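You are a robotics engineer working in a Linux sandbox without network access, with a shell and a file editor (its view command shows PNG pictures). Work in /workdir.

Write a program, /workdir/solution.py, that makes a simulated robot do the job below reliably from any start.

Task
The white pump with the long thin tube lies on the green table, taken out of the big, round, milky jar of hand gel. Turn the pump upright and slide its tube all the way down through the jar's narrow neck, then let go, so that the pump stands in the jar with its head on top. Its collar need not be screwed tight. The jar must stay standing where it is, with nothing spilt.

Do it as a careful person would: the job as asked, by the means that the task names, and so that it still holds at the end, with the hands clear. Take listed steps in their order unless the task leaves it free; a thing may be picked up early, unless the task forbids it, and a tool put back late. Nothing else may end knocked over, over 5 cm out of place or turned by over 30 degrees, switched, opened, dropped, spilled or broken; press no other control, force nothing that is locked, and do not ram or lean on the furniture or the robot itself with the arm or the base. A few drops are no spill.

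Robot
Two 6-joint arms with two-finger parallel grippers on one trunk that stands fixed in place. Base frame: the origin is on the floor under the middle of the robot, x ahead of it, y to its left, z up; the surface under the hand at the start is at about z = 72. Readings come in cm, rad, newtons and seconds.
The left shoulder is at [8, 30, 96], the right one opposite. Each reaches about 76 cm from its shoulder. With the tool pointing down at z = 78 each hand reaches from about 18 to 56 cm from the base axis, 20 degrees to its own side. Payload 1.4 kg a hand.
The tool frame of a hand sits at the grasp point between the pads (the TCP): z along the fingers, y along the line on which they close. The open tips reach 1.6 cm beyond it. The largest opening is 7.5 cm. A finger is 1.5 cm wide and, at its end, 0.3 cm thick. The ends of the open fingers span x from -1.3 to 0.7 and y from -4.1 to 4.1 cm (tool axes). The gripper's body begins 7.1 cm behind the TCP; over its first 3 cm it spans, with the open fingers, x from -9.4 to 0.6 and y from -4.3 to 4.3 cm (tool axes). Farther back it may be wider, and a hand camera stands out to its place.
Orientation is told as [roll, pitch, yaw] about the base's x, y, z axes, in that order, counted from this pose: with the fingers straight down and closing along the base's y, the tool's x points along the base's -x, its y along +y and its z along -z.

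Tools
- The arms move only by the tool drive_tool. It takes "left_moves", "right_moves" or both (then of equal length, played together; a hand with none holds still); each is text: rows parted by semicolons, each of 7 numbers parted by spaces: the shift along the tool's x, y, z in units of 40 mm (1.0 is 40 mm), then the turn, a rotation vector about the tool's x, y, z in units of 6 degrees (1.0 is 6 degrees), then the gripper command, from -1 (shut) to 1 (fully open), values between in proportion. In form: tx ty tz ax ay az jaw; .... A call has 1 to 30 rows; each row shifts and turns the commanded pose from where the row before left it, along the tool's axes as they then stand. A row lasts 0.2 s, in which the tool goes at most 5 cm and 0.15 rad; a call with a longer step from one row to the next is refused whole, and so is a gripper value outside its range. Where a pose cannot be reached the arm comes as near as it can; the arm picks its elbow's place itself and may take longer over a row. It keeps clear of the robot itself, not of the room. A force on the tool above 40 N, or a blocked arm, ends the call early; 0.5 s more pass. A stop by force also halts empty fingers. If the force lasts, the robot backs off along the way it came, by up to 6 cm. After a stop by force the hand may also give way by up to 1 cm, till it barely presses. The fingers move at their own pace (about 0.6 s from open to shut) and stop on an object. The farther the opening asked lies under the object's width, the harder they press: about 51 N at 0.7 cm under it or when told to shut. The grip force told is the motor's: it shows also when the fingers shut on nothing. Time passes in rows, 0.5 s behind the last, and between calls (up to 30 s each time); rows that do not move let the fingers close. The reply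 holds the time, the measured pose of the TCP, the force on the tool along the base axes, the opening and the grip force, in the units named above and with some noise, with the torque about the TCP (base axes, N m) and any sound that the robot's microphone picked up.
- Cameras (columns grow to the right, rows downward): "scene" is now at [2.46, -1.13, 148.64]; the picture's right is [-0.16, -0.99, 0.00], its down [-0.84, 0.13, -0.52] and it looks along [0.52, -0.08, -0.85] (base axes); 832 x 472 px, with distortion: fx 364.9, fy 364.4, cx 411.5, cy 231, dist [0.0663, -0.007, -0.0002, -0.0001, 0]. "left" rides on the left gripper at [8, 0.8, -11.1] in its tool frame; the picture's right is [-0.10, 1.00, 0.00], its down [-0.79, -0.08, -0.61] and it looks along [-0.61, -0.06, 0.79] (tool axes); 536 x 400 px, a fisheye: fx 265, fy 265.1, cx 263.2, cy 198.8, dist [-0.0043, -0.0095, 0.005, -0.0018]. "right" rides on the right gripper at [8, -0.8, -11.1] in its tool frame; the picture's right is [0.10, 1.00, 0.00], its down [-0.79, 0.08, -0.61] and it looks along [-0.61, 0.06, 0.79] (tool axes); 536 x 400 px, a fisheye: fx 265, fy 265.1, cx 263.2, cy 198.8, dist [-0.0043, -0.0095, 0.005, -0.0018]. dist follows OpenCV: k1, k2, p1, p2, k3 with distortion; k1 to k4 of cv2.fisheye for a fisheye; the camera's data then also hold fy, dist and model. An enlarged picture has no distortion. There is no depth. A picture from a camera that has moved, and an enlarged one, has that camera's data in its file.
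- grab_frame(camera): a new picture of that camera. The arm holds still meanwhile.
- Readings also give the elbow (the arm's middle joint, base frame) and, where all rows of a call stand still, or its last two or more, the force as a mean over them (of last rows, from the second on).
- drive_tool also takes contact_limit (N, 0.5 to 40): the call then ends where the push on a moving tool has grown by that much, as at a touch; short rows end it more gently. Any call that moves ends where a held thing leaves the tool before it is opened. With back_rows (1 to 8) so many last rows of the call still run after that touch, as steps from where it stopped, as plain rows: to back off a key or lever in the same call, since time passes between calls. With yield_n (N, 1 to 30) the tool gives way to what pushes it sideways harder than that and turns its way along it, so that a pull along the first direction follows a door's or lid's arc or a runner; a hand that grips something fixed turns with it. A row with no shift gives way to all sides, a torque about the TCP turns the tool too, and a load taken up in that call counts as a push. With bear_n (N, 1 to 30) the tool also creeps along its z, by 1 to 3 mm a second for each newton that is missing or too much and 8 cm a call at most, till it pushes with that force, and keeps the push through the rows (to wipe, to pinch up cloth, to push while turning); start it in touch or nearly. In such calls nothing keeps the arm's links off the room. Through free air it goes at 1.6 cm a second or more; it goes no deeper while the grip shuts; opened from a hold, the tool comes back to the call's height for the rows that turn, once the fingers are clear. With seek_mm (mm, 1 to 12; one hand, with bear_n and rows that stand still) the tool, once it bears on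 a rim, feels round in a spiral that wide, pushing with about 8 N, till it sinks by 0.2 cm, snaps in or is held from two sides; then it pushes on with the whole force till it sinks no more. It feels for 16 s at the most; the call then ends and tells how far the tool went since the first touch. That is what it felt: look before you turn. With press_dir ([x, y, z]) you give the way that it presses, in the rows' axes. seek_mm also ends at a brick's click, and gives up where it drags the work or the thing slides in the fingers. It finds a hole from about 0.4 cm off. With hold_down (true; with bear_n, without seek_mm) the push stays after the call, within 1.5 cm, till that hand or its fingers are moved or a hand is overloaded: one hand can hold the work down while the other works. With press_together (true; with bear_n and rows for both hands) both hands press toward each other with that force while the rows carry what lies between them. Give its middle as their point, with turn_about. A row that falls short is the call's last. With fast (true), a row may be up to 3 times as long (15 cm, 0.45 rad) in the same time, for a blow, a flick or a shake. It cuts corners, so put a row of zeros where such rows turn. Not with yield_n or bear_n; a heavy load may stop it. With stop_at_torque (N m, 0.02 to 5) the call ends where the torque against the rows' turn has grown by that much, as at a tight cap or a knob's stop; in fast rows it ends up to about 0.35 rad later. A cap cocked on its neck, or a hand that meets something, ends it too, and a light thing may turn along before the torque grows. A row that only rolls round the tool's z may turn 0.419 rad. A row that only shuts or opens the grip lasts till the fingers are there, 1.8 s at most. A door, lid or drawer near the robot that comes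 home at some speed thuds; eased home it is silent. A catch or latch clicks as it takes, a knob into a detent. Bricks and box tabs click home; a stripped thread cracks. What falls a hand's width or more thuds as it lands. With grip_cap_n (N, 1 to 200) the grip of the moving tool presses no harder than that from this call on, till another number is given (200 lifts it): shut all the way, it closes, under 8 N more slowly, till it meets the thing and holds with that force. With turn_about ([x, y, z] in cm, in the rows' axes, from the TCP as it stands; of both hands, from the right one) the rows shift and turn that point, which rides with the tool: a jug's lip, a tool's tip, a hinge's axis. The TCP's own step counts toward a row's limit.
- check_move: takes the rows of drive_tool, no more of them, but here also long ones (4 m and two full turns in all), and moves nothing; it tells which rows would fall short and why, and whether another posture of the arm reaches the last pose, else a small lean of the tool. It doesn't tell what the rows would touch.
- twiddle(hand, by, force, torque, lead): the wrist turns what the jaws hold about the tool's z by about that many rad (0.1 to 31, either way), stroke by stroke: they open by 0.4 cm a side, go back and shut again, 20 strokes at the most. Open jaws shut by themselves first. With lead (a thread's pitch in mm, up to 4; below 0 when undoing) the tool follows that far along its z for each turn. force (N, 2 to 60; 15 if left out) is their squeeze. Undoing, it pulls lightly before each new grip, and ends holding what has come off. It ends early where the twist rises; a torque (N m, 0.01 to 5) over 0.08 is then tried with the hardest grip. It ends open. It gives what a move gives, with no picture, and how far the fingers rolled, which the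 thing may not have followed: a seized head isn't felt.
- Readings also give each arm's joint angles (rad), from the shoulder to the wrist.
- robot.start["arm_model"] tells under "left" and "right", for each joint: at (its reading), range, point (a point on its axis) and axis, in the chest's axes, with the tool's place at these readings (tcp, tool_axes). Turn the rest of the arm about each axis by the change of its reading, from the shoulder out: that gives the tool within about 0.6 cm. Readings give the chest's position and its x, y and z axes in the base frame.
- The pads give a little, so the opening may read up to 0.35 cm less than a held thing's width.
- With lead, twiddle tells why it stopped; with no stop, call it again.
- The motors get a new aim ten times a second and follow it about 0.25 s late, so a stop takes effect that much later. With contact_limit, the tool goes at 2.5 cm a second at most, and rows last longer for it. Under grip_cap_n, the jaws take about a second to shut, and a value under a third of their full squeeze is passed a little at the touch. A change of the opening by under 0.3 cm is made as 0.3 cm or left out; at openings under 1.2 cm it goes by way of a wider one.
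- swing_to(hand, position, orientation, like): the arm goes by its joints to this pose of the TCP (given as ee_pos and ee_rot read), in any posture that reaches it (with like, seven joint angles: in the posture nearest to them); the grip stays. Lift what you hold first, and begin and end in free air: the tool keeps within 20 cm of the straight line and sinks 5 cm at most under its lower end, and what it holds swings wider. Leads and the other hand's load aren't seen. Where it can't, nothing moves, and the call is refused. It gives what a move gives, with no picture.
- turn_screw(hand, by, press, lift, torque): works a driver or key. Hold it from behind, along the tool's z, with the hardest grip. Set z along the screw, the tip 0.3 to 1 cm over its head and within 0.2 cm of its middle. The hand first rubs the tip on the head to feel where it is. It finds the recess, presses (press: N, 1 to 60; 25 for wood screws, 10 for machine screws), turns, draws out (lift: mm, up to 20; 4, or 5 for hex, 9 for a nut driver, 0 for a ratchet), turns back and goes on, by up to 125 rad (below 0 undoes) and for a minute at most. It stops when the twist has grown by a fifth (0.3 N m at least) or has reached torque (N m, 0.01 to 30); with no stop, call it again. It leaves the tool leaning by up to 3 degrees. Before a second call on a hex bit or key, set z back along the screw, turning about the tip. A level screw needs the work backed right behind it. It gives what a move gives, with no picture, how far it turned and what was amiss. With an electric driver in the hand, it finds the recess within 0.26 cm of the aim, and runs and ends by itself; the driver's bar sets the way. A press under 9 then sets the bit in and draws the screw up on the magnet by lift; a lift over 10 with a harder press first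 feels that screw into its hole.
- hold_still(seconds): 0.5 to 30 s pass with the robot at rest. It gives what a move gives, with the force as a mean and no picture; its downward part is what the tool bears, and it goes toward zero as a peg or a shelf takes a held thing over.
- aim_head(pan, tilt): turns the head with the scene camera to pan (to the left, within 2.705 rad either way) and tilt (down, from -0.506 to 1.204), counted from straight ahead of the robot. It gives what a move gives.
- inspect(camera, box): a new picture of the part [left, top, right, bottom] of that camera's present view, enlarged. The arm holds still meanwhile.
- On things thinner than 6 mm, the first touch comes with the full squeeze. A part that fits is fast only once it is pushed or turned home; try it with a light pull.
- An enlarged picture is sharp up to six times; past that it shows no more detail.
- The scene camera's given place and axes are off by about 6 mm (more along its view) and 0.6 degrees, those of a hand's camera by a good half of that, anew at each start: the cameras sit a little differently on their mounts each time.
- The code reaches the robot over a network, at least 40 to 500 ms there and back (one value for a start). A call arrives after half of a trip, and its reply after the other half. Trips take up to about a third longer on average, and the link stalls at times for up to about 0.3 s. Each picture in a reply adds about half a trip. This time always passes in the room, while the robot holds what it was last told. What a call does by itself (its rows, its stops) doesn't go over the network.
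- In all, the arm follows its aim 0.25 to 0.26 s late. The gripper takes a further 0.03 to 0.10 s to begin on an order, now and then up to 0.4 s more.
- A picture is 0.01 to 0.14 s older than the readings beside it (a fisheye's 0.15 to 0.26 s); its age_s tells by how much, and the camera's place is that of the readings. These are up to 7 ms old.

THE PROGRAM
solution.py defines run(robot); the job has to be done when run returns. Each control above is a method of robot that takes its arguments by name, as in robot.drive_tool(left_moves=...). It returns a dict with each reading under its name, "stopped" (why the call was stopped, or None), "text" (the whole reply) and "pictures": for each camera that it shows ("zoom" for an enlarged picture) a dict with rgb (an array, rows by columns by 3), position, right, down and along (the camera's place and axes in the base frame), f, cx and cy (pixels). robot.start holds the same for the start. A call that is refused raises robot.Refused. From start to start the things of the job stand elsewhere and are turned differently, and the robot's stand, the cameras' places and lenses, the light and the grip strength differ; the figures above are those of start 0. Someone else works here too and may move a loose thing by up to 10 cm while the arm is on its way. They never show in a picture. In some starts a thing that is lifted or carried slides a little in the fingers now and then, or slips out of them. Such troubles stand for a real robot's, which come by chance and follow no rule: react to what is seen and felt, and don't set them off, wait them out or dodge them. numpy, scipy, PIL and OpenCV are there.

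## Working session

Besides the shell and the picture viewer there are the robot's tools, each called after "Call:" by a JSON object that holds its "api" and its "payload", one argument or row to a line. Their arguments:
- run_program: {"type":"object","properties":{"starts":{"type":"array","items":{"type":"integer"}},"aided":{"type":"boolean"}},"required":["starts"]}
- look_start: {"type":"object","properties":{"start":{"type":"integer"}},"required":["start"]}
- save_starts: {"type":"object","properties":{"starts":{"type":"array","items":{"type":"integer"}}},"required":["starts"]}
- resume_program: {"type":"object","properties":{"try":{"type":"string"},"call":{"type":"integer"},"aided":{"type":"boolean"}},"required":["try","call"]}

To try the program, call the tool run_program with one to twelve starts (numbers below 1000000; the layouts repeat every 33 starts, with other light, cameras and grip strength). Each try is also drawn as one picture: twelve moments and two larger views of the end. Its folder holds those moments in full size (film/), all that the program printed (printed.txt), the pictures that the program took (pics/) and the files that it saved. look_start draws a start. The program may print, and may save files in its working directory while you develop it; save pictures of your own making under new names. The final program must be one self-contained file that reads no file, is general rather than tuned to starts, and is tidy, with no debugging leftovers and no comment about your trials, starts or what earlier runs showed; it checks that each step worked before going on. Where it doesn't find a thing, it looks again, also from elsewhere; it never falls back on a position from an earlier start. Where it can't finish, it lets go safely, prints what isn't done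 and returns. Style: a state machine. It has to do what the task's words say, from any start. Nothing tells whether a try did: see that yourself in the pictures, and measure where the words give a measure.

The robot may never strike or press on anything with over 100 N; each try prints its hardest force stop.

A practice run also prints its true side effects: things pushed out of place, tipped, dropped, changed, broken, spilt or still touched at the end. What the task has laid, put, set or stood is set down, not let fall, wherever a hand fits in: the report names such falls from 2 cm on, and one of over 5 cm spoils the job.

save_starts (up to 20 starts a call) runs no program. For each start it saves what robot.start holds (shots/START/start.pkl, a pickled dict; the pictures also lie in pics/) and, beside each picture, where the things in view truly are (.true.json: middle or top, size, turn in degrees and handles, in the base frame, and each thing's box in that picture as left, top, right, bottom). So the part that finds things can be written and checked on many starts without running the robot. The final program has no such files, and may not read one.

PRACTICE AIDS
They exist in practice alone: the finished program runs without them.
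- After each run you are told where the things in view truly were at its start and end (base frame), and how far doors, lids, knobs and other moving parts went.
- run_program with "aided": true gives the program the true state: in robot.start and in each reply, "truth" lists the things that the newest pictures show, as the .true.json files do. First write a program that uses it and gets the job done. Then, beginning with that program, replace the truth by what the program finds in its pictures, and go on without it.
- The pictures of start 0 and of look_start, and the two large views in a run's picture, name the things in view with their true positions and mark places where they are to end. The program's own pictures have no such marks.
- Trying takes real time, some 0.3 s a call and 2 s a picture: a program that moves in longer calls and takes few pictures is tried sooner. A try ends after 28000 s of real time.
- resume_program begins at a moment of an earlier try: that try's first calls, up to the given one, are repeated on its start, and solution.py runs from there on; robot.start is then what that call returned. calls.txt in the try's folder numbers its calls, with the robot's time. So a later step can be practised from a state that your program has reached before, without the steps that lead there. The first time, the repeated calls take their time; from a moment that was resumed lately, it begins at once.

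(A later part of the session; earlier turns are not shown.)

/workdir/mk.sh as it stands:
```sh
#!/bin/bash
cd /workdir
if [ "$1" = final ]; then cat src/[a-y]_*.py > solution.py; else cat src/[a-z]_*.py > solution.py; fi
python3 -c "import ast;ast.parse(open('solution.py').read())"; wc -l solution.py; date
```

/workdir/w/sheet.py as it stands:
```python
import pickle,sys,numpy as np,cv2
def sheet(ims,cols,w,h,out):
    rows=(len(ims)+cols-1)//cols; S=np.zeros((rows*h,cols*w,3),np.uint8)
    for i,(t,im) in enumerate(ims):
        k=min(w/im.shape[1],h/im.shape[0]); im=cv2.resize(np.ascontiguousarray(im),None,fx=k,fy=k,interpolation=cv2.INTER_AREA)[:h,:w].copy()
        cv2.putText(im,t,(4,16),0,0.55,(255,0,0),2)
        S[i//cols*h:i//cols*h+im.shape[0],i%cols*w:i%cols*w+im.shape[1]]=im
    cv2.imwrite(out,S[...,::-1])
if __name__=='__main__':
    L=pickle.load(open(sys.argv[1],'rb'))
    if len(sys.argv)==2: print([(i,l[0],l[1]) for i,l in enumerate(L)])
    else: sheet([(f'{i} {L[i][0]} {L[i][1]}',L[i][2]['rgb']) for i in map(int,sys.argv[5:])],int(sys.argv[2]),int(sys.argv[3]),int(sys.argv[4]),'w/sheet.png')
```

```bash
cd /workdir && cat src/g_job.py src/z_debug.py; cat w/dev.py
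```

```text
# ---------------------------------------------------------------- the job

HEAD_AIMS = [(0.0, 0.85), (0.4, 0.95), (-0.4, 0.95), (0.0, 0.65)]
GOOD_MATCH = 0.42
PUMP_ENDS = [[0, 0, TUBE_TIP], [0, 0, 5]]


class JarMoved(Exception):
    """The jar is no longer where it was seen."""


class Job:
    """The state machine: each state is a method that returns the next state."""

    LIMITS = {"survey": 8, "take": 8, "hover": 8, "seat": 6}

    def __init__(self, robot):
        self.rig = Rig(robot)
        self.left, self.right = self.rig.left, self.rig.right
        self.room = self.jar = self.pump = None
        self.jar_seen = {}
        self.picker = self.grasp = None
        self.hold = self.azimuth = self.take_pose = self.seen = None
        self.trouble = "the pump is not in the jar"

    def run(self):
        state, visits = "survey", {}
        while state not in ("done", "give_up"):
            visits[state] = visits.get(state, 0) + 1
            if visits[state] > self.LIMITS.get(state, 10):
                self.trouble = "the step '%s' failed too often" % state
                break
            state = self.step(state)
        if state == "done":
            print("Done: the pump stands in the jar.")
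        else:
            self.give_up()

    def step(self, state):
        try:
            return getattr(self, state)()
        except Dropped:
            print("The pump slipped out of the hand.")
            return "survey"
        except JarMoved:
            return "refind_jar"
        except (Blocked, self.rig.robot.Refused) as reason:
            print("A move was cut short:", reason)
            return "hover" if self.right.held is not None else "offer" if self.left.held is not None else "survey"

    # ---- moving

    def travel(self, arm, goal):
        """Goes to the goal by the first route that keeps clear of the room and of the other arm."""
        other = (self.right if arm is self.left else self.left).balls()

        def clearance(T):
            balls = arm.balls(T)
            return min(self.room.clearance(balls, self.jar), ball_distance(balls, other))

        start, routes = arm.pose, [[]]
        for height in (92, 100, 108, 116):
            up, over = raised(arm.side, start, height), raised(arm.side, goal, height)
            routes += [[over], [up], [up, over]]
        routes.append([up, parked(arm.side), over])
        enough, scored = min(4.5, clearance(start) - 0.3, clearance(goal) - 0.3), []
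        for route in routes:
            stops = [start] + route + [goal]
            path = [T for A, B in zip(stops, stops[1:]) for T in joint_path(arm.side, A, B)]
            gaps = np.array([clearance(T) for T in path])
            scored.append((gaps.min() - 0.1 * np.maximum(4.5 - gaps, 0).sum(), path))
            if gaps.min() >= enough and (gaps < 3).sum() <= 4:
                scored = scored[-1:]
                break
        arm.follow(best_of(scored))
        arm.move(goal, tries=1)

    def park(self, arm):
        """Opens the hand and takes it up and out of the head camera's way."""
        if arm.jaw < 1:
            arm.open()
        if norm(arm.pose[:3, 3] - parked(arm.side)[:3, 3]) < 2:
            return
        if self.room is not None:
            return self.travel(arm, parked(arm.side))
        lift = next((h for h in range(12, 0, -1) if slack(arm.side, shifted(arm.pose, h * UP)) > 0.03), 0)
        arm.move(shifted(arm.pose, lift * UP), step=2.5, tries=1)
        up = raised(arm.side, arm.pose, 110)
        arm.follow(joint_path(arm.side, arm.pose, up) + joint_path(arm.side, up, parked(arm.side)))

    # ---- seeing

    def see_jar(self, view):
        """Finds the jar in the head camera's view and measures it in a close-up."""
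        jar, match = find_jar(view)
        if match < 0.3:
            return False
        close = self.rig.close_up("scene", jar_marks(jar), 4)
        close.hulls = self.left.hulls() + self.right.hulls()
        jar, match = locate([close], GEL, jar, jar[:3, 3], (3, 3, 0.5, 0.008, 0.008, 0.001), 2.0, 0)
        if match < GOOD_MATCH:
            return False
        self.jar = pose(np.eye(3), [*apply(jar, NECK_TOP * UP)[:2], TABLE_Z])
        self.jar_seen = {"scene": jar}
        return True

    def see_lying_pump(self, view):
        """The pose of the pump on the table, or None."""
        found = []
        for collar, azimuth in pump_candidates(view):
            guesses = [lying_pose(collar, azimuth, head_down) for head_down in (True, False)]
            close = self.rig.close_up("scene", apply(guesses[0], PUMP_ENDS), 6)
            close.hulls = [gel_hull(self.jar)]
            for guess in guesses:
                pump, match = locate([close], PUMP, guess, guess[:3, 3], (3, 3, 0.4, 0.05, 0.05, 0.2), 4.0, 6)
                found.append((match, pump))
            if max(match for match, _ in found) > 0.6:
                break
        return best_of(pair for pair in found if pair[0] > GOOD_MATCH)

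    def see_from_hand(self, arm, expected, distance, lean):
        """The pump's pose by the hand's own camera, true to that hand; None if it isn't there."""
        view = self.rig.picture(arm.name)
        view.hulls = self.left.hulls() + self.right.hulls() + [gel_hull(self.jar)]
        pump, match = locate([view], PUMP, expected, expected[:3, 3], (2, 2, 2, 0.15, 0.15, 0.15), distance, lean)
        return pump if match > GOOD_MATCH else None

    def view_by_jar(self, name, height, hand):
        """A close-up of the jar, with the camera's pose set right by the jar; hand is the right hand's pose."""
        known = name in self.jar_seen
        expected = self.jar_seen.get(name, self.jar)
        view = self.rig.close_up(name, jar_marks(expected, height), 2.0 if known else 5.0)
        own = self.left.hulls() if name == "left" else []
        view.hulls = own + hand_hulls(expected @ inv(self.jar) @ hand, self.right.gap)
        if known:
            jar, match = locate([view], GEL, expected, expected[:3, 3], (0.3, 0.3, 0.1, 0.003, 0.003, 0.001), 1.0, 0)
        else:
            jar, match = locate([view], GEL, expected, view.eye, (1.2, 1.2, 1.2, 0.08, 0.08, 0.08), 5.5, 6)
        if match < GOOD_MATCH:
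            raise JarMoved
        self.jar_seen[name] = jar
        view = view.moved(self.jar @ inv(jar))
        view.hulls = [planes @ jar @ inv(self.jar) for planes in own] + hand_hulls(hand, self.right.gap) + [gel_hull(self.jar)]
        return view

    def see_over_jar(self, distance, lean):
        """The held pump's pose, true to the jar, from the head camera and the left hand's camera."""
        for _ in range(2):
            expected = self.right.pose @ self.seen
            hand = expected @ inv(self.right.held)
            views = [self.view_by_jar(name, expected[2, 3] - TABLE_Z + 5, hand) for name in ("scene", "left")]
            pump, match = locate(views, PUMP, expected, expected[:3, 3], (1, 1, 1, 0.08, 0.08, 0.08), distance, lean, 1.5)
            if match > GOOD_MATCH:
                self.seen = inv(self.right.pose) @ pump
                return pump
            self.see_in_hand()
            distance, lean = 3.5, 9
        return None

    def see_in_hand(self):
        """Looks how the pump now sits in the right hand."""
        pump = self.see_from_hand(self.right, self.right.pose @ self.right.held, 2.0, 18)
        if pump is not None:
            held = inv(self.right.pose) @ pump
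            self.seen = self.seen @ inv(self.right.held) @ held
            self.right.held = held

    # ---- states

    def survey(self):
        """Finds the jar, the pump and the clutter, and chooses the grasps."""
        self.park(self.left)
        self.park(self.right)
        self.jar_seen, self.pump = {}, None
        for pan, tilt in HEAD_AIMS:
            view = self.rig.aim_head(pan, tilt)
            if self.see_jar(view):
                self.pump = self.see_lying_pump(view)
                if self.pump is not None:
                    break
        else:
            self.trouble = "the %s was not found" % ("pump" if self.jar_seen else "jar")
            return "give_up"
        known = [placed(self.pump, PUMP_BALLS + [0, 0, 0, 1.2]), placed(self.jar, np.array([[0, 0, h, 7.5] for h in (1, 5, 10, 15)]))]
        for arm in (self.left, self.right):
            shoulder, elbow = skeleton(arm.side, joints_for(arm.side, arm.pose))[1][:2]
            known += [arm.balls() + [0, 0, 0, 2], np.c_[np.linspace(shoulder - 8 * UP, elbow, 8), np.full(8, 7.5)]]
        self.room = Room(clutter_heights(view, np.vstack(known)))
        plan = plan_insertion([collar_hold(dip) for dip in rad(range(-5, 41, 5))], self.room, self.jar, view.eye)
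        self.picker, self.grasp = self.left, plan_pick(LEFT, self.pump, self.room, self.jar)
        if plan is None or self.grasp is None:
            self.trouble = "the %s is out of reach" % ("jar" if plan is None else "pump")
            return "give_up"
        self.hold, self.azimuth = plan
        return "pick"

    def pick(self):
        """Takes the lying pump by its tube, checking its place twice on the way."""
        arm, pump = self.picker, self.pump
        self.travel(arm, look_pose(tube_grasp(pump, *self.grasp), self.grasp[-1]))
        pump = self.see_from_hand(arm, pump, 4.5, 9)
        if pump is None:
            return "survey"
        arm.move(backed(tube_grasp(pump, *self.grasp), 3.5))
        pump = self.see_from_hand(arm, pump, 1.5, 3)
        if pump is not None:
            arm.jaw = 2 * PICK_GAP / OPEN_GAP - 1
            arm.move(tube_grasp(pump, *self.grasp), step=0.8, within=0.2, tries=3)
            arm.shut()
            if 0.12 < arm.gap < 1.0:
                arm.hold(inv(arm.pose) @ pump)
                arm.move(shifted(backed(arm.pose, 3), 4 * UP), tries=1)
                return "offer"
            arm.open(PICK_GAP)
        arm.move(backed(arm.pose, BACK_OFF), tries=1)
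        return "survey"

    def offer(self):
        """The left hand holds the pump up, head on top, where the right hand can take it."""
        plan = plan_handover(self.left.held, self.hold, self.room, self.jar)
        if plan is None:
            self.trouble = "the hands cannot meet"
            return "give_up"
        self.travel(self.left, plan[0])
        self.travel(self.right, backed(plan[1], LOOK_FROM))
        self.pump, self.take_pose = self.left.pose @ self.left.held, plan[1]
        return "take"

    def collar_grasp(self, pump):
        """The right hand's pose on the pump's collar that lies nearest to the planned one."""
        R = turn_onto(self.take_pose[:3, :3] @ self.hold[:3, 2], pump[:3, 2]) @ self.take_pose[:3, :3]
        return pose(R, pump[:3, 3] - R @ self.hold[:3, 3])

    def take(self):
        """The right hand closes in on the collar and grips it; then the left hand lets go."""
        right, left = self.right, self.left
        pump = self.see_from_hand(right, self.pump, 5.0, 12)
        for distance in (4.5, 0.0):
            if pump is not None:
                right.move(backed(self.collar_grasp(pump), distance), step=1.2, within=0.2, tries=3)
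                pump = self.see_from_hand(right, pump, 1.5, 3)
        if pump is not None:
            if norm(self.collar_grasp(pump)[:3, 3] - right.pose[:3, 3]) > 0.25:
                right.move(self.collar_grasp(pump), within=0.15, tries=3)
            held = inv(right.pose) @ pump
            right.shut()
            if abs(right.gap - COLLAR_GAP) < 0.5:
                right.hold(held)
                self.seen = held
                left.open(PICK_GAP)
                left.move(backed(left.pose, BACK_OFF), tries=1)
                self.see_in_hand()
                return "hover"
            right.open()
        right.move(backed(self.take_pose, LOOK_FROM), tries=1)
        left.move(left.pose, tries=1)
        return "take"

    def hover(self):
        """Brings the pump upright over the neck, and the left hand's camera beside it."""
        right = self.right
        plan = plan_insertion([self.seen], self.room, self.jar, self.rig.head.eye)
        if plan is None:
            self.trouble = "the jar is out of reach"
            return "give_up"
        self.azimuth = plan[1]
        poses = [over_jar(self.seen, self.jar, self.azimuth, height) for height in (SEATED, HOVER)]
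        others = np.vstack([right.balls()] + [right.balls(T) for T in poses])
        self.left.jaw = 1.0
        self.travel(self.left, plan_watch(self.left.mount, self.room, self.jar, self.rig.head.eye, others))
        self.jar_seen.pop("left", None)
        self.view_by_jar("left", NECK_TOP, right.pose)
        self.travel(right, poses[1])
        return "aim"

    def refind_jar(self):
        """Looks for the jar anew."""
        if self.see_jar(self.rig.picture("scene")):
            return "hover"
        self.trouble = "the jar was lost from sight"
        return "give_up"

    def steer(self, pump, height, within=0.15, tries=3):
        """Moves the pump from its seen pose to stand upright on the jar's axis at that height."""
        goal = turned(self.right.pose, turn_onto(pump[:3, 2], UP), pump[:3, 3])
        self.right.move(shifted(goal, self.jar[:3, 3] + height * UP - pump[:3, 3]), step=1.0, within=within, tries=tries)

    def off_axis(self, pump):
        """How far the pump's axis passes from the middle of the neck."""
        at_neck = pump[:3, 3] + pump[:3, 2] * (TABLE_Z + NECK_TOP - pump[2, 3]) / pump[2, 2]
        return norm(at_neck[:2] - self.jar[:2, 3])

    def aim(self):
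        """Sets the tube's tip just over the middle of the neck."""
        distance, lean = 3.5, 9
        for _ in range(6):
            pump = self.see_over_jar(distance, lean)
            if pump is None:
                return "hover"
            above = pump[2, 3] + TUBE_TIP - TABLE_Z - NECK_TOP
            if self.off_axis(pump) < 0.4 and angle_between(pump[:3, 2], UP) < rad(2.5) and above < 2.5:
                return "lower"
            self.steer(pump, NECK_TOP - TUBE_TIP + 1.5)
            distance, lean = 1.5, 3
        return "hover"

    def lower(self):
        """Slides the tube down the neck in stages, until the collar is just over it."""
        pump = self.right.pose @ self.seen
        for height in (NECK_TOP - TUBE_TIP - 3, SEATED + 8, NECK_TOP - COLLAR_RIM + 1.0):
            self.steer(pump, height, within=0.3, tries=1)
            pump = self.see_over_jar(1.5, 3)
            if pump is None or self.off_axis(pump) > 1.7:
                return "withdraw"
        return "seat"

    def withdraw(self):
        """Draws the pump straight up, clear of the neck, for a new try."""
        self.right.move(shifted(self.right.pose, (TABLE_Z + HOVER - (self.right.pose @ self.seen)[2, 3]) * UP))
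        return "hover"

    def seat(self):
        """Centres the collar on the neck and lowers it until it rests there."""
        pump = self.right.pose @ self.seen
        for _ in range(4):
            if self.off_axis(pump) < 0.1 and angle_between(pump[:3, 2], UP) < rad(1.5):
                break
            self.steer(pump, NECK_TOP - COLLAR_RIM + 0.6, within=0.07, tries=4)
            pump = self.see_over_jar(0.8, 1.5)
            if pump is None:
                return "withdraw"
        self.steer(pump, SEATED - 0.2, within=0.35, tries=2)
        pump = self.see_over_jar(1.5, 3)
        if pump is None:
            return "withdraw"
        if pump[2, 3] < TABLE_Z + SEATED + 0.45:
            return "release"
        self.steer(pump, NECK_TOP - COLLAR_RIM + 0.7)
        return "seat" if self.see_over_jar(1.5, 3) is not None else "withdraw"

    def release(self):
        """Lets go and takes the right hand away."""
        self.right.open()
        self.right.move(backed(self.right.pose, BACK_OFF), tries=1)
        self.park(self.right)
        return "check"

    def check(self):
        """Makes sure that the pump stands upright, all the way down."""
        expected = shifted(self.jar, SEATED * UP)
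        views = [self.view_by_jar(name, SEATED + 7, self.right.pose) for name in ("scene", "left")]
        pump, match = locate(views, PUMP, expected, expected[:3, 3], (1, 1, 1, 0.2, 0.2, 0.2), 2.0, 15)
        self.park(self.left)
        if match > GOOD_MATCH and pump[2, 3] < TABLE_Z + SEATED + 0.5 and angle_between(pump[:3, 2], UP) < rad(6):
            return "done"
        return "give_up"

    def give_up(self):
        print("Not done:", self.trouble)


def run(robot):
    Job(robot).run()

# ---- development only
import pickle, time, traceback
np.set_printoptions(precision=2, suppress=True, linewidth=170)
LOG=[]; TRUTH={}; CUR={}
def _tp():
    if 'pump collar' not in TRUTH: return None
    c=np.array(TRUTH['pump collar']['centre'])
    if 'hand gel spout' in TRUTH: a=unit(np.array(TRUTH['hand gel spout']['pivot'])-c)
    elif 'hand gel pump' in TRUTH: a=unit(np.array(TRUTH['hand gel pump']['centre'])-c)
    else: return None
    return axis_pose(c+9.3*a,a)
def _tj():
    if 'hand gel pump jar' in TRUTH: return np.array(TRUTH['hand gel pump jar']['centre'])*[1,1,0]+72*UP
class Spy:
    def __init__(s,r): s.r=r; s.start=r.start; s.Refused=r.Refused; s.n=0
    def __getattr__(s,name):
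        def call(**k):
            r=getattr(s.r,name)(**k); s.n+=1
            if r.get('truth') and r['pictures']:
                d={t['name']:t for t in r['truth']}
                if 'pump collar' in d:
                    for n in ('hand gel spout','hand gel pump'): TRUTH.pop(n,None)
                TRUTH.update(d)
            if name=='drive_tool':
                h='left' if 'left_moves' in k else 'right'
                extra=[l[:150] for l in r['text'].split('\n') if not l.startswith(('time_s','left_','right_','chest','head pan')) and 'joints allow' not in l]
                if extra or r['stopped']: print('   !',s.n,h,r['time_s'],r['stopped'],extra,r[h+'_ee_pos'],'gap',r[h+'_finger_gap'])
            return r
        return call
_locate=locate
def locate(views,drums,expected,pivot,spread,distance,lean,lean_step=3.0):
    t=time.time(); T,m=_locate(views,drums,expected,pivot,spread,distance,lean,lean_step)
    who=traceback.extract_stack()[-2].name; job=CUR['job']
    if who in ('find_jar','<listcomp>'): return T,m
    vs=[dict(rgb=v.rgb.astype(np.uint8),position=v.eye.copy(),right=v.T[:3,0],down=v.T[:3,1],along=v.T[:3,2],f=v.f[0],fy=v.f[1],cx=v.centre[0],cy=v.centre[1],model=v.model,dist=v.dist,hulls=list(v.hulls)) for v in views]
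    for d,v in zip(vs,views):
        for old in LOG[-6:]:
            for o in old['views']:
                if o['rgb'].shape==d['rgb'].shape and np.array_equal(o['rgb'],d['rgb']): d['rgb']=o['rgb']
    LOG.append(dict(who=who,state=CUR['state'],views=vs,drums=drums,args=(expected,pivot,spread,distance,lean,lean_step),T=T,m=m,tp=_tp(),tj=_tj(),jar=job.jar,reading={k:v for k,v in job.rig.reading.items() if k not in('pictures','truth','text')}))
    s='  %d c%d %s %s m=%.2f d=%s %.1fdeg'%(len(LOG)-1,job.rig.robot.n,who,'P' if drums is not GEL else 'J',m,T[:3,3]-expected[:3,3],np.degrees(angle_between(T[:3,2],expected[:3,2])))
    if drums is not GEL and len(views)>1:
        s+=' per %s rel %s %s'%(np.array([agreement([v],drums,T) for v in views]),T[:3,3]-job.jar[:3,3],T[:2,2])
        if _tp() is not None and _tj() is not None: s+=' ERR %s %s'%(T[:3,3]-job.jar[:3,3]-_tp()[:3,3]+_tj(),(T-_tp())[:2,2])
    elif drums is not GEL and _tp() is not None: s+=' err %s %.1f'%((T-_tp())[:3,3],np.degrees(angle_between(T[:3,2],_tp()[:3,2])))
    print(s+' %.1fs'%(time.time()-t)); return T,m
_step=Job.step
def step(self,state):
    CUR['state']=state; print('STATE',state,'t',self.rig.reading['time_s'],'call',self.rig.robot.n,'gaps',self.left.gap,self.right.gap)
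    n=_step(self,state)
    if state=='survey' and n=='pick': print('  jar',self.jar[:2,3],'true',_tj(),'pump',self.pump[:3,3],self.pump[:3,2],'grasp',np.array(self.grasp,float),'dip %.0f az %.0f'%(np.degrees(-np.arcsin(self.hold[2,2])),np.degrees(self.azimuth)))
    if state=='take' and self.right.held is not None: print('  held',self.right.held[:3,3],self.right.held[:3,2],'planned',self.hold[:3,3],self.hold[:3,2])
    return n
Job.step=step
def run(robot):
    CUR['job']=job=Job(Spy(robot))
    try: job.run()
    finally: pickle.dump(LOG,open('log.pkl','wb'))
import glob,pickle,sys,json,time
exec(''.join(open(f).read() for f in sorted(glob.glob('/workdir/src/[a-y]_*.py'))))
np.set_printoptions(precision=2,suppress=True,linewidth=170)
sys.path.insert(0,'/workdir/w')
from sheet import sheet
def true_pump(tr):
    d={t['name']:t for t in tr}
    if 'pump collar' not in d: return None
    c=np.array(d['pump collar']['centre'])
    if 'hand gel spout' in d: a=unit(np.array(d['hand gel spout']['pivot'])-c)
    elif 'hand gel pump' in d: a=unit(np.array(d['hand gel pump']['centre'])-c)
    else: return None
    return axis_pose(c+9.3*a,a)
def true_jar(tr):
    d={t['name']:t for t in tr}
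    if 'hand gel pump jar' in d: c=d['hand gel pump jar']['centre']; return pose(np.eye(3),[c[0],c[1],72])
def overlay(view,items,k=1,crop=None):
    im=cv2.resize(view.rgb.astype(np.uint8),None,fx=k,fy=k,interpolation=cv2.INTER_CUBIC)
    alluv=[]
    for drums,T,col in items:
        if T is None: continue
        _,uv,n,_=outline(view,drums,T); alluv.append(uv)
        for u,v in (uv+0.5)*k-0.5: cv2.circle(im,(int(round(u)),int(round(v))),1 if k>1.5 else 0,col,-1)
    if crop is not None:
        uv=np.vstack(alluv)
        if len(uv):
            a=np.maximum((uv.min(0)-crop)*k,0).astype(int); b=((uv.max(0)+crop)*k).astype(int); im=im[a[1]:b[1],a[0]:b[0]]
    return im
def rpose(r,h): return pose(Rotation.from_euler('xyz',r[h+'_ee_rot']).as_matrix()@HOME, r[h+'_ee_pos'])
def hulls_of(r): return [p for h in ('left','right') for p in hand_hulls(rpose(r,h),r[h+'_finger_gap'])]
```

```bash
cd /workdir && ./mk.sh
```

```text
1285 solution.py
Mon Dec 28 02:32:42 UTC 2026
```

Call:
{"api": "run_program", "payload": {
  "starts": [0],
  "aided": true
}}

```text
start 0: the program ran to its end; ended at 99 s after 77 calls; force stops 0; side effects: none; picture: runs/006_start0/film.png
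truly, at the start (base frame, cm): pump collar middle [63.6, 8.1, 75.9], turned 77.0 degrees; hand gel pump jar middle [50.3, -5.2, 81.8], turned 22.0 degrees; measuring jug middle [43.8, -36.8, 79.2], turned -105.0 degrees; spray bottle trigger middle [34.4, -17.4, 94.5], turned to -0.0 degrees (shut 0.0, open 20.0); spray bottle middle [31.8, -14.8, 85.5], turned 135.0 degrees; funnel middle [24.0, -46.7, 76.4], turned 165.0 degrees; sixth empty oval bottle press disc middle [46.0, -55.9, 88.2], turned to 0.0 degrees (shut 0.0, open 22.0); white cap middle [46.0, -55.9, 86.8], turned 65.0 degrees; empty oval bottle middle [46.0, -55.9, 79.7], turned 65.0 degrees; empty oval bottle middle [38.9, -62.9, 79.7], turned 58.0 degrees; fourth empty oval bottle press disc middle [52.0, -61.9, 88.2], turned to 0.0 degrees (shut 0.0, open 22.0); white cap middle [52.0, -61.9, 86.8], turned 51.0 degrees; empty oval bottle middle [52.0, -61.9, 79.7], turned 51.0 degrees; kitchen scale middle [70.0, -47.4, 72.9], turned 45.0 degrees; hand gel spout middle [72.7, 18.6, 72.8], turned to -0.0 degrees (shut -180.0, open 180.0); empty oval bottle middle [44.9, -68.9, 79.7], turned 44.0 degrees
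truly, at the end (base frame, cm): pump collar middle [50.3, -5.2, 82.9], turned 169.0 degrees; hand gel pump jar middle [50.3, -5.2, 81.8], turned 22.0 degrees; spray bottle trigger middle [34.4, -17.4, 94.5], turned to -0.0 degrees (shut 0.0, open 20.0); sixth empty oval bottle press disc middle [46.0, -55.9, 88.2], turned to 0.0 degrees (shut 0.0, open 22.0); white cap middle [46.0, -55.9, 86.8], turned 65.0 degrees; measuring jug middle [43.8, -36.8, 79.2], turned -105.0 degrees; fifth empty oval bottle press disc middle [38.9, -62.9, 88.2], turned to -0.0 degrees (shut 0.0, open 22.0); white cap middle [38.9, -62.9, 86.8], turned 58.0 degrees; fourth empty oval bottle press disc middle [52.0, -61.9, 88.2], turned to 0.0 degrees (shut 0.0, open 22.0); white cap middle [52.0, -61.9, 86.8], turned 51.0 degrees; empty oval bottle middle [46.0, -55.9, 79.7], turned 65.0 degrees; spray bottle middle [31.8, -14.8, 85.5], turned 135.0 degrees; hand gel pump middle [50.3, -5.2, 96.2], slid to -0.0 (shut 0.0, open 2.5); third empty oval bottle press disc middle [44.9, -68.9, 88.2], turned to 0.0 degrees (shut 0.0, open 22.0); white cap middle [44.9, -68.9, 86.8], turned 44.0 degrees; funnel middle [24.0, -46.7, 76.4], turned 165.0 degrees
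truly, parts that move: spray bottle trigger turns from 0 (shut) to 20 (open) degrees: -0 at the start, -0 to -0 on the way, -0 at the end; sixth empty oval bottle press disc turns from 0 (shut) to 22 (open) degrees: 0 at the start, 0 to 0 on the way, 0 at the end; fourth empty oval bottle press disc turns from 0 (shut) to 22 (open) degrees: 0 at the start, 0 to 0 on the way, 0 at the end; hand gel spout turns from -180 (shut) to 180 (open) degrees: -0 at the start, -0 to -0 on the way, -0 at the end; second empty oval bottle press disc turns from 0 (shut) to 22 (open) degrees: -0 at the start, -0 to -0 on the way, -0 at the end; fifth empty oval bottle press disc turns from 0 (shut) to 22 (open) degrees: -0 at the start, -0 to -0 on the way, -0 at the end; third empty oval bottle press disc turns from 0 (shut) to 22 (open) degrees: 0 at the start, 0 to 0 on the way, 0 at the end; hand gel pump slides from 0 (shut) to 25 (open) mm: -0 at the start, -0 to -0 on the way, -0 at the end
[-0.08 -0.01] ERR [ 0.28  0.04 -0.25] [ 0.02 -0.  ] 1.2s
  13 c46 view_by_jar J m=0.75 d=[-0.01 -0.01 -0.01] 0.1deg 0.2s
  14 c47 view_by_jar J m=0.66 d=[-0.01 -0.03 -0.02] 0.1deg 0.2s
  15 c47 see_over_jar P m=0.61 d=[ 0.08 -0.18  0.04] 0.5deg per [0.62 0.57] rel [ 0.01 -0.09 40.56] [-0.01 -0.  ] ERR [ 0.22  0.01 -0.04] [ 0.01 -0.  ] 0.5s
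STATE lower t 66.2 call 47 gaps 7.49 4.52
  16 c49 view_by_jar J m=0.75 d=[-0.01  0.   -0.01] 0.0deg 0.2s
  17 c50 view_by_jar J m=0.65 d=[0.01 0.   0.01] 0.0deg 0.1s
  18 c50 see_over_jar P m=0.61 d=[ 0.03 -0.04  0.11] 0.2deg per [0.67 0.54] rel [ 0.01 -0.06 35.68] [0. 0.] ERR [ 0.18 -0.03  0.08] [ 0.01 -0.  ] 0.4s
  19 c52 view_by_jar J m=0.73 d=[ 0.02  0.02 -0.02] 0.0deg 0.2s
  20 c53 view_by_jar J m=0.65 d=[-0.04  0.03  0.03] 0.0deg 0.3s
  21 c53 see_over_jar P m=0.61 d=[-0.02 -0.12 -0.15] 0.3deg per [0.58 0.61] rel [-0.06 -0.03 28.36] [ 0. -0.] ERR [ 0.18 -0.13 -0.04] [ 0.02 -0.  ] 0.7s
  22 c55 view_by_jar J m=0.71 d=[0.02 0.   0.  ] 0.1deg 0.2s
  23 c56 view_by_jar J m=0.66 d=[-0.    0.04  0.04] 0.1deg 0.1s
  24 c56 see_over_jar P m=0.54 d=[-0.17  0.14  0.26] 0.6deg per [0.44 0.57] rel [-0.02  0.14 23.5 ] [-0.02 -0.  ] ERR [ 0.05 -0.06  0.11] [ 0.01 -0.  ] 0.4s
STATE seat t 75.8 call 56 gaps 7.49 4.52
  25 c61 view_by_jar J m=0.70 d=[-0.   -0.    0.01] 0.0deg 0.2s
  26 c62 view_by_jar J m=0.65 d=[-0.    0.02  0.03] 0.1deg 0.1s
  27 c62 see_over_jar P m=0.53 d=[-0.05  0.08 -0.01] 0.1deg per [0.48 0.53] rel [-0.07  0.22 21.98] [ 0.   -0.01] ERR [ 0.07 -0.01  0.18] [0.02 0.  ] 0.3s
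  28 c64 view_by_jar J m=0.71 d=[0.   0.01 0.  ] 0.0deg 0.2s
  29 c65 view_by_jar J m=0.66 d=[-0.   -0.    0.01] 0.0deg 0.1s
  30 c65 see_over_jar P m=0.52 d=[-0.02  0.02 -0.02] 0.1deg per [0.45 0.53] rel [ 0.02  0.01 21.86] [ 0.   -0.01] ERR [ 0.06 -0.02  0.16] [0.02 0.  ] 0.3s
  31 c68 view_by_jar J m=0.66 d=[-0.04  0.03 -0.01] 0.0deg 0.3s
  32 c69 view_by_jar J m=0.64 d=[-0.03  0.01 -0.03] 0.0deg 0.1s
  33 c69 see_over_jar P m=0.50 d=[ 0.07 -0.12  0.06] 0.2deg per [0.38 0.52] rel [ 0.09 -0.08 20.44] [-0. -0.] ERR [ 0.13 -0.11  0.14] [0.01 0.01] 0.7s
STATE release t 85.0 call 69 gaps 7.49 4.52
STATE check t 93.3 call 73 gaps 7.49 7.49
  34 c74 view_by_jar J m=0.72 d=[ 0.01 -0.    0.01] 0.1deg 0.2s
  35 c75 view_by_jar J m=0.63 d=[-0.01  0.04  0.03] 0.0deg 0.2s
  36 c75 check P m=0.63 d=[ 0.15 -0.09  0.23] 0.7deg per [0.76 0.46] rel [ 0.15 -0.09 20.43] [0.01 0.01] ERR [ 0.15 -0.09  0.23] [0.01 0.01] 0.9s
Done: the pump stands in the jar.
```

```bash
cd /workdir && head -c 4500 runs/006_start0/printed.txt
```

```text
STATE survey t 0.0 call 0 gaps 7.49 7.49
  0 c7 see_jar J m=0.75 d=[ 0.01  0.07 -0.18] 0.1deg 0.2s
  1 c8 see_lying_pump P m=0.77 d=[-0.1  -0.26 -0.32] 2.8deg 0.3s
  2 c8 see_lying_pump P m=0.59 d=[-0.14 -0.13  0.09] 5.9deg 0.2s
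  jar [49.53 -5.97] true [50.3 -5.2 72. ] pump [70.67 11.78 74.03] [ 0.85  0.5  -0.17] grasp [-11.     0.09  -0.7    0.4    0.  ] dip 30 az 75
STATE pick t 8.9 call 8 gaps 7.49 7.49
  3 c11 see_from_hand P m=0.68 d=[ 1.33  0.62 -1.24] 0.9deg err [ 0.44 -0.24 -1.54] 1.4 0.6s
  4 c14 see_from_hand P m=0.68 d=[0.48 0.33 0.13] 2.6deg err [ 0.92  0.1  -1.41] 3.5 0.3s
STATE offer t 28.4 call 19 gaps 0.3 7.49
STATE take t 39.3 call 23 gaps 0.3 7.49
  5 c24 see_from_hand P m=0.62 d=[-1.11  0.42 -0.72] 5.5deg err [ 0.75  0.06 -1.09] 4.9 0.9s
  6 c27 see_from_hand P m=0.58 d=[-0.16  0.12  0.16] 2.3deg err [ 0.59  0.18 -0.93] 6.1 0.3s
  7 c31 see_from_hand P m=0.64 d=[0.1  0.12 0.13] 1.6deg err [ 0.69  0.3  -0.69] 5.8 0.4s
  8 c35 see_from_hand P m=0.60 d=[-0.17  0.06  0.02] 0.7deg err [ 0.73  0.23 -0.7 ] 5.0 1.6s
  held [-0.85  0.23 -0.56] [-0.85 -0.   -0.52] planned [-0.82  0.   -0.47] [-0.87  0.   -0.5 ]
STATE hover t 51.9 call 35 gaps 4.52 4.52
  9 c38 view_by_jar J m=0.68 d=[-0.43 -0.32  0.06] 3.1deg 0.5s
STATE aim t 61.0 call 40 gaps 7.49 4.52
  10 c41 view_by_jar J m=0.76 d=[-0.01 -0.04 -0.03] 0.1deg 0.2s
  11 c42 view_by_jar J m=0.66 d=[ 0.01 -0.19 -0.01] 0.0deg 0.2s
  12 c42 see_over_jar P m=0.64 d=[-0.76 -1.02  0.45] 4.9deg per [0.67 0.56] rel [-0.68 -0.93 42.1 ] [-0.08 -0.01] ERR [ 0.28  0.04 -0.25] [ 0.02 -0.  ] 1.2s
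  13 c46 view_by_jar J m=0.75 d=[-0.01 -0.01 -0.01] 0.1deg 0.2s
  14 c47 view_by_jar J m=0.66 d=[-0.01 -0.03 -0.02] 0.1deg 0.2s
  15 c47 see_over_jar P m=0.61 d=[ 0.08 -0.18  0.04] 0.5deg per [0.62 0.57] rel [ 0.01 -0.09 40.56] [-0.01 -0.  ] ERR [ 0.22  0.01 -0.04] [ 0.01 -0.  ] 0.5s
STATE lower t 66.2 call 47 gaps 7.49 4.52
  16 c49 view_by_jar J m=0.75 d=[-0.01  0.   -0.01] 0.0deg 0.2s
  17 c50 view_by_jar J m=0.65 d=[0.01 0.   0.01] 0.0deg 0.1s
  18 c50 see_over_jar P m=0.61 d=[ 0.03 -0.04  0.11] 0.2deg per [0.67 0.54] rel [ 0.01 -0.06 35.68] [0. 0.] ERR [ 0.18 -0.03  0.08] [ 0.01 -0.  ] 0.4s
  19 c52 view_by_jar J m=0.73 d=[ 0.02  0.02 -0.02] 0.0deg 0.2s
  20 c53 view_by_jar J m=0.65 d=[-0.04  0.03  0.03] 0.0deg 0.3s
  21 c53 see_over_jar P m=0.61 d=[-0.02 -0.12 -0.15] 0.3deg per [0.58 0.61] rel [-0.06 -0.03 28.36] [ 0. -0.] ERR [ 0.18 -0.13 -0.04] [ 0.02 -0.  ] 0.7s
  22 c55 view_by_jar J m=0.71 d=[0.02 0.   0.  ] 0.1deg 0.2s
  23 c56 view_by_jar J m=0.66 d=[-0.    0.04  0.04] 0.1deg 0.1s
  24 c56 see_over_jar P m=0.54 d=[-0.17  0.14  0.26] 0.6deg per [0.44 0.57] rel [-0.02  0.14 23.5 ] [-0.02 -0.  ] ERR [ 0.05 -0.06  0.11] [ 0.01 -0.  ] 0.4s
STATE seat t 75.8 call 56 gaps 7.49 4.52
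  25 c61 view_by_jar J m=0.70 d=[-0.   -0.    0.01] 0.0deg 0.2s
  26 c62 view_by_jar J m=0.65 d=[-0.    0.02  0.03] 0.1deg 0.1s
  27 c62 see_over_jar P m=0.53 d=[-0.05  0.08 -0.01] 0.1deg per [0.48 0.53] rel [-0.07  0.22 21.98] [ 0.   -0.01] ERR [ 0.07 -0.01  0.18] [0.02 0.  ] 0.3s
  28 c64 view_by_jar J m=0.71 d=[0.   0.01 0.  ] 0.0deg 0.2s
  29 c65 view_by_jar J m=0.66 d=[-0.   -0.    0.01] 0.0deg 0.1s
  30 c65 see_over_jar P m=0.52 d=[-0.02  0.02 -0.02] 0.1deg per [0.45 0.53] rel [ 0.02  0.01 21.86] [ 0.   -0.01] ERR [ 0.06 -0.02  0.16] [0.02 0.  ] 0.3s
  31 c68 view_by_jar J m=0.66 d=[-0.04  0.03 -0.01] 0.0deg 0.3s
  32 c69 view_by_jar J m=0.64 d=[-0.03  0.01 -0.03] 0.0deg 0.1s
  33 c69 see_over_jar P m=0.50 d=[ 0.07 -0.12  0.06] 0.2deg per [0.38 0.52] rel [ 0.09 -0.08 20.44] [-0. -0.] ERR [ 0.13 -0.11  0.14] [0.01 0.01] 0.7s
STATE release t 85.0 call 69 gaps 7.49 4.52
STATE check t 93.3 call 73 gaps 7.49 7.49
  34 c74 view_by_jar J m=0.72 d=[ 0.01 -0.    0.01] 0.1deg 0.2s
  35 c75 view_by_jar J m=0.63 d=[-0.01  0.04  0.03] 0.0deg 0.2s
  36 c75 check P m=0.63 d=[ 0.15 -0.09  0.23] 0.7deg per [0.76 0.46] rel [ 0.15 -0.09 20.43] [0.01 0.01] ERR [ 0.15 -0.09  0.23] [0.01 0.01] 0.9s
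Done: the pump stands in the jar.
```

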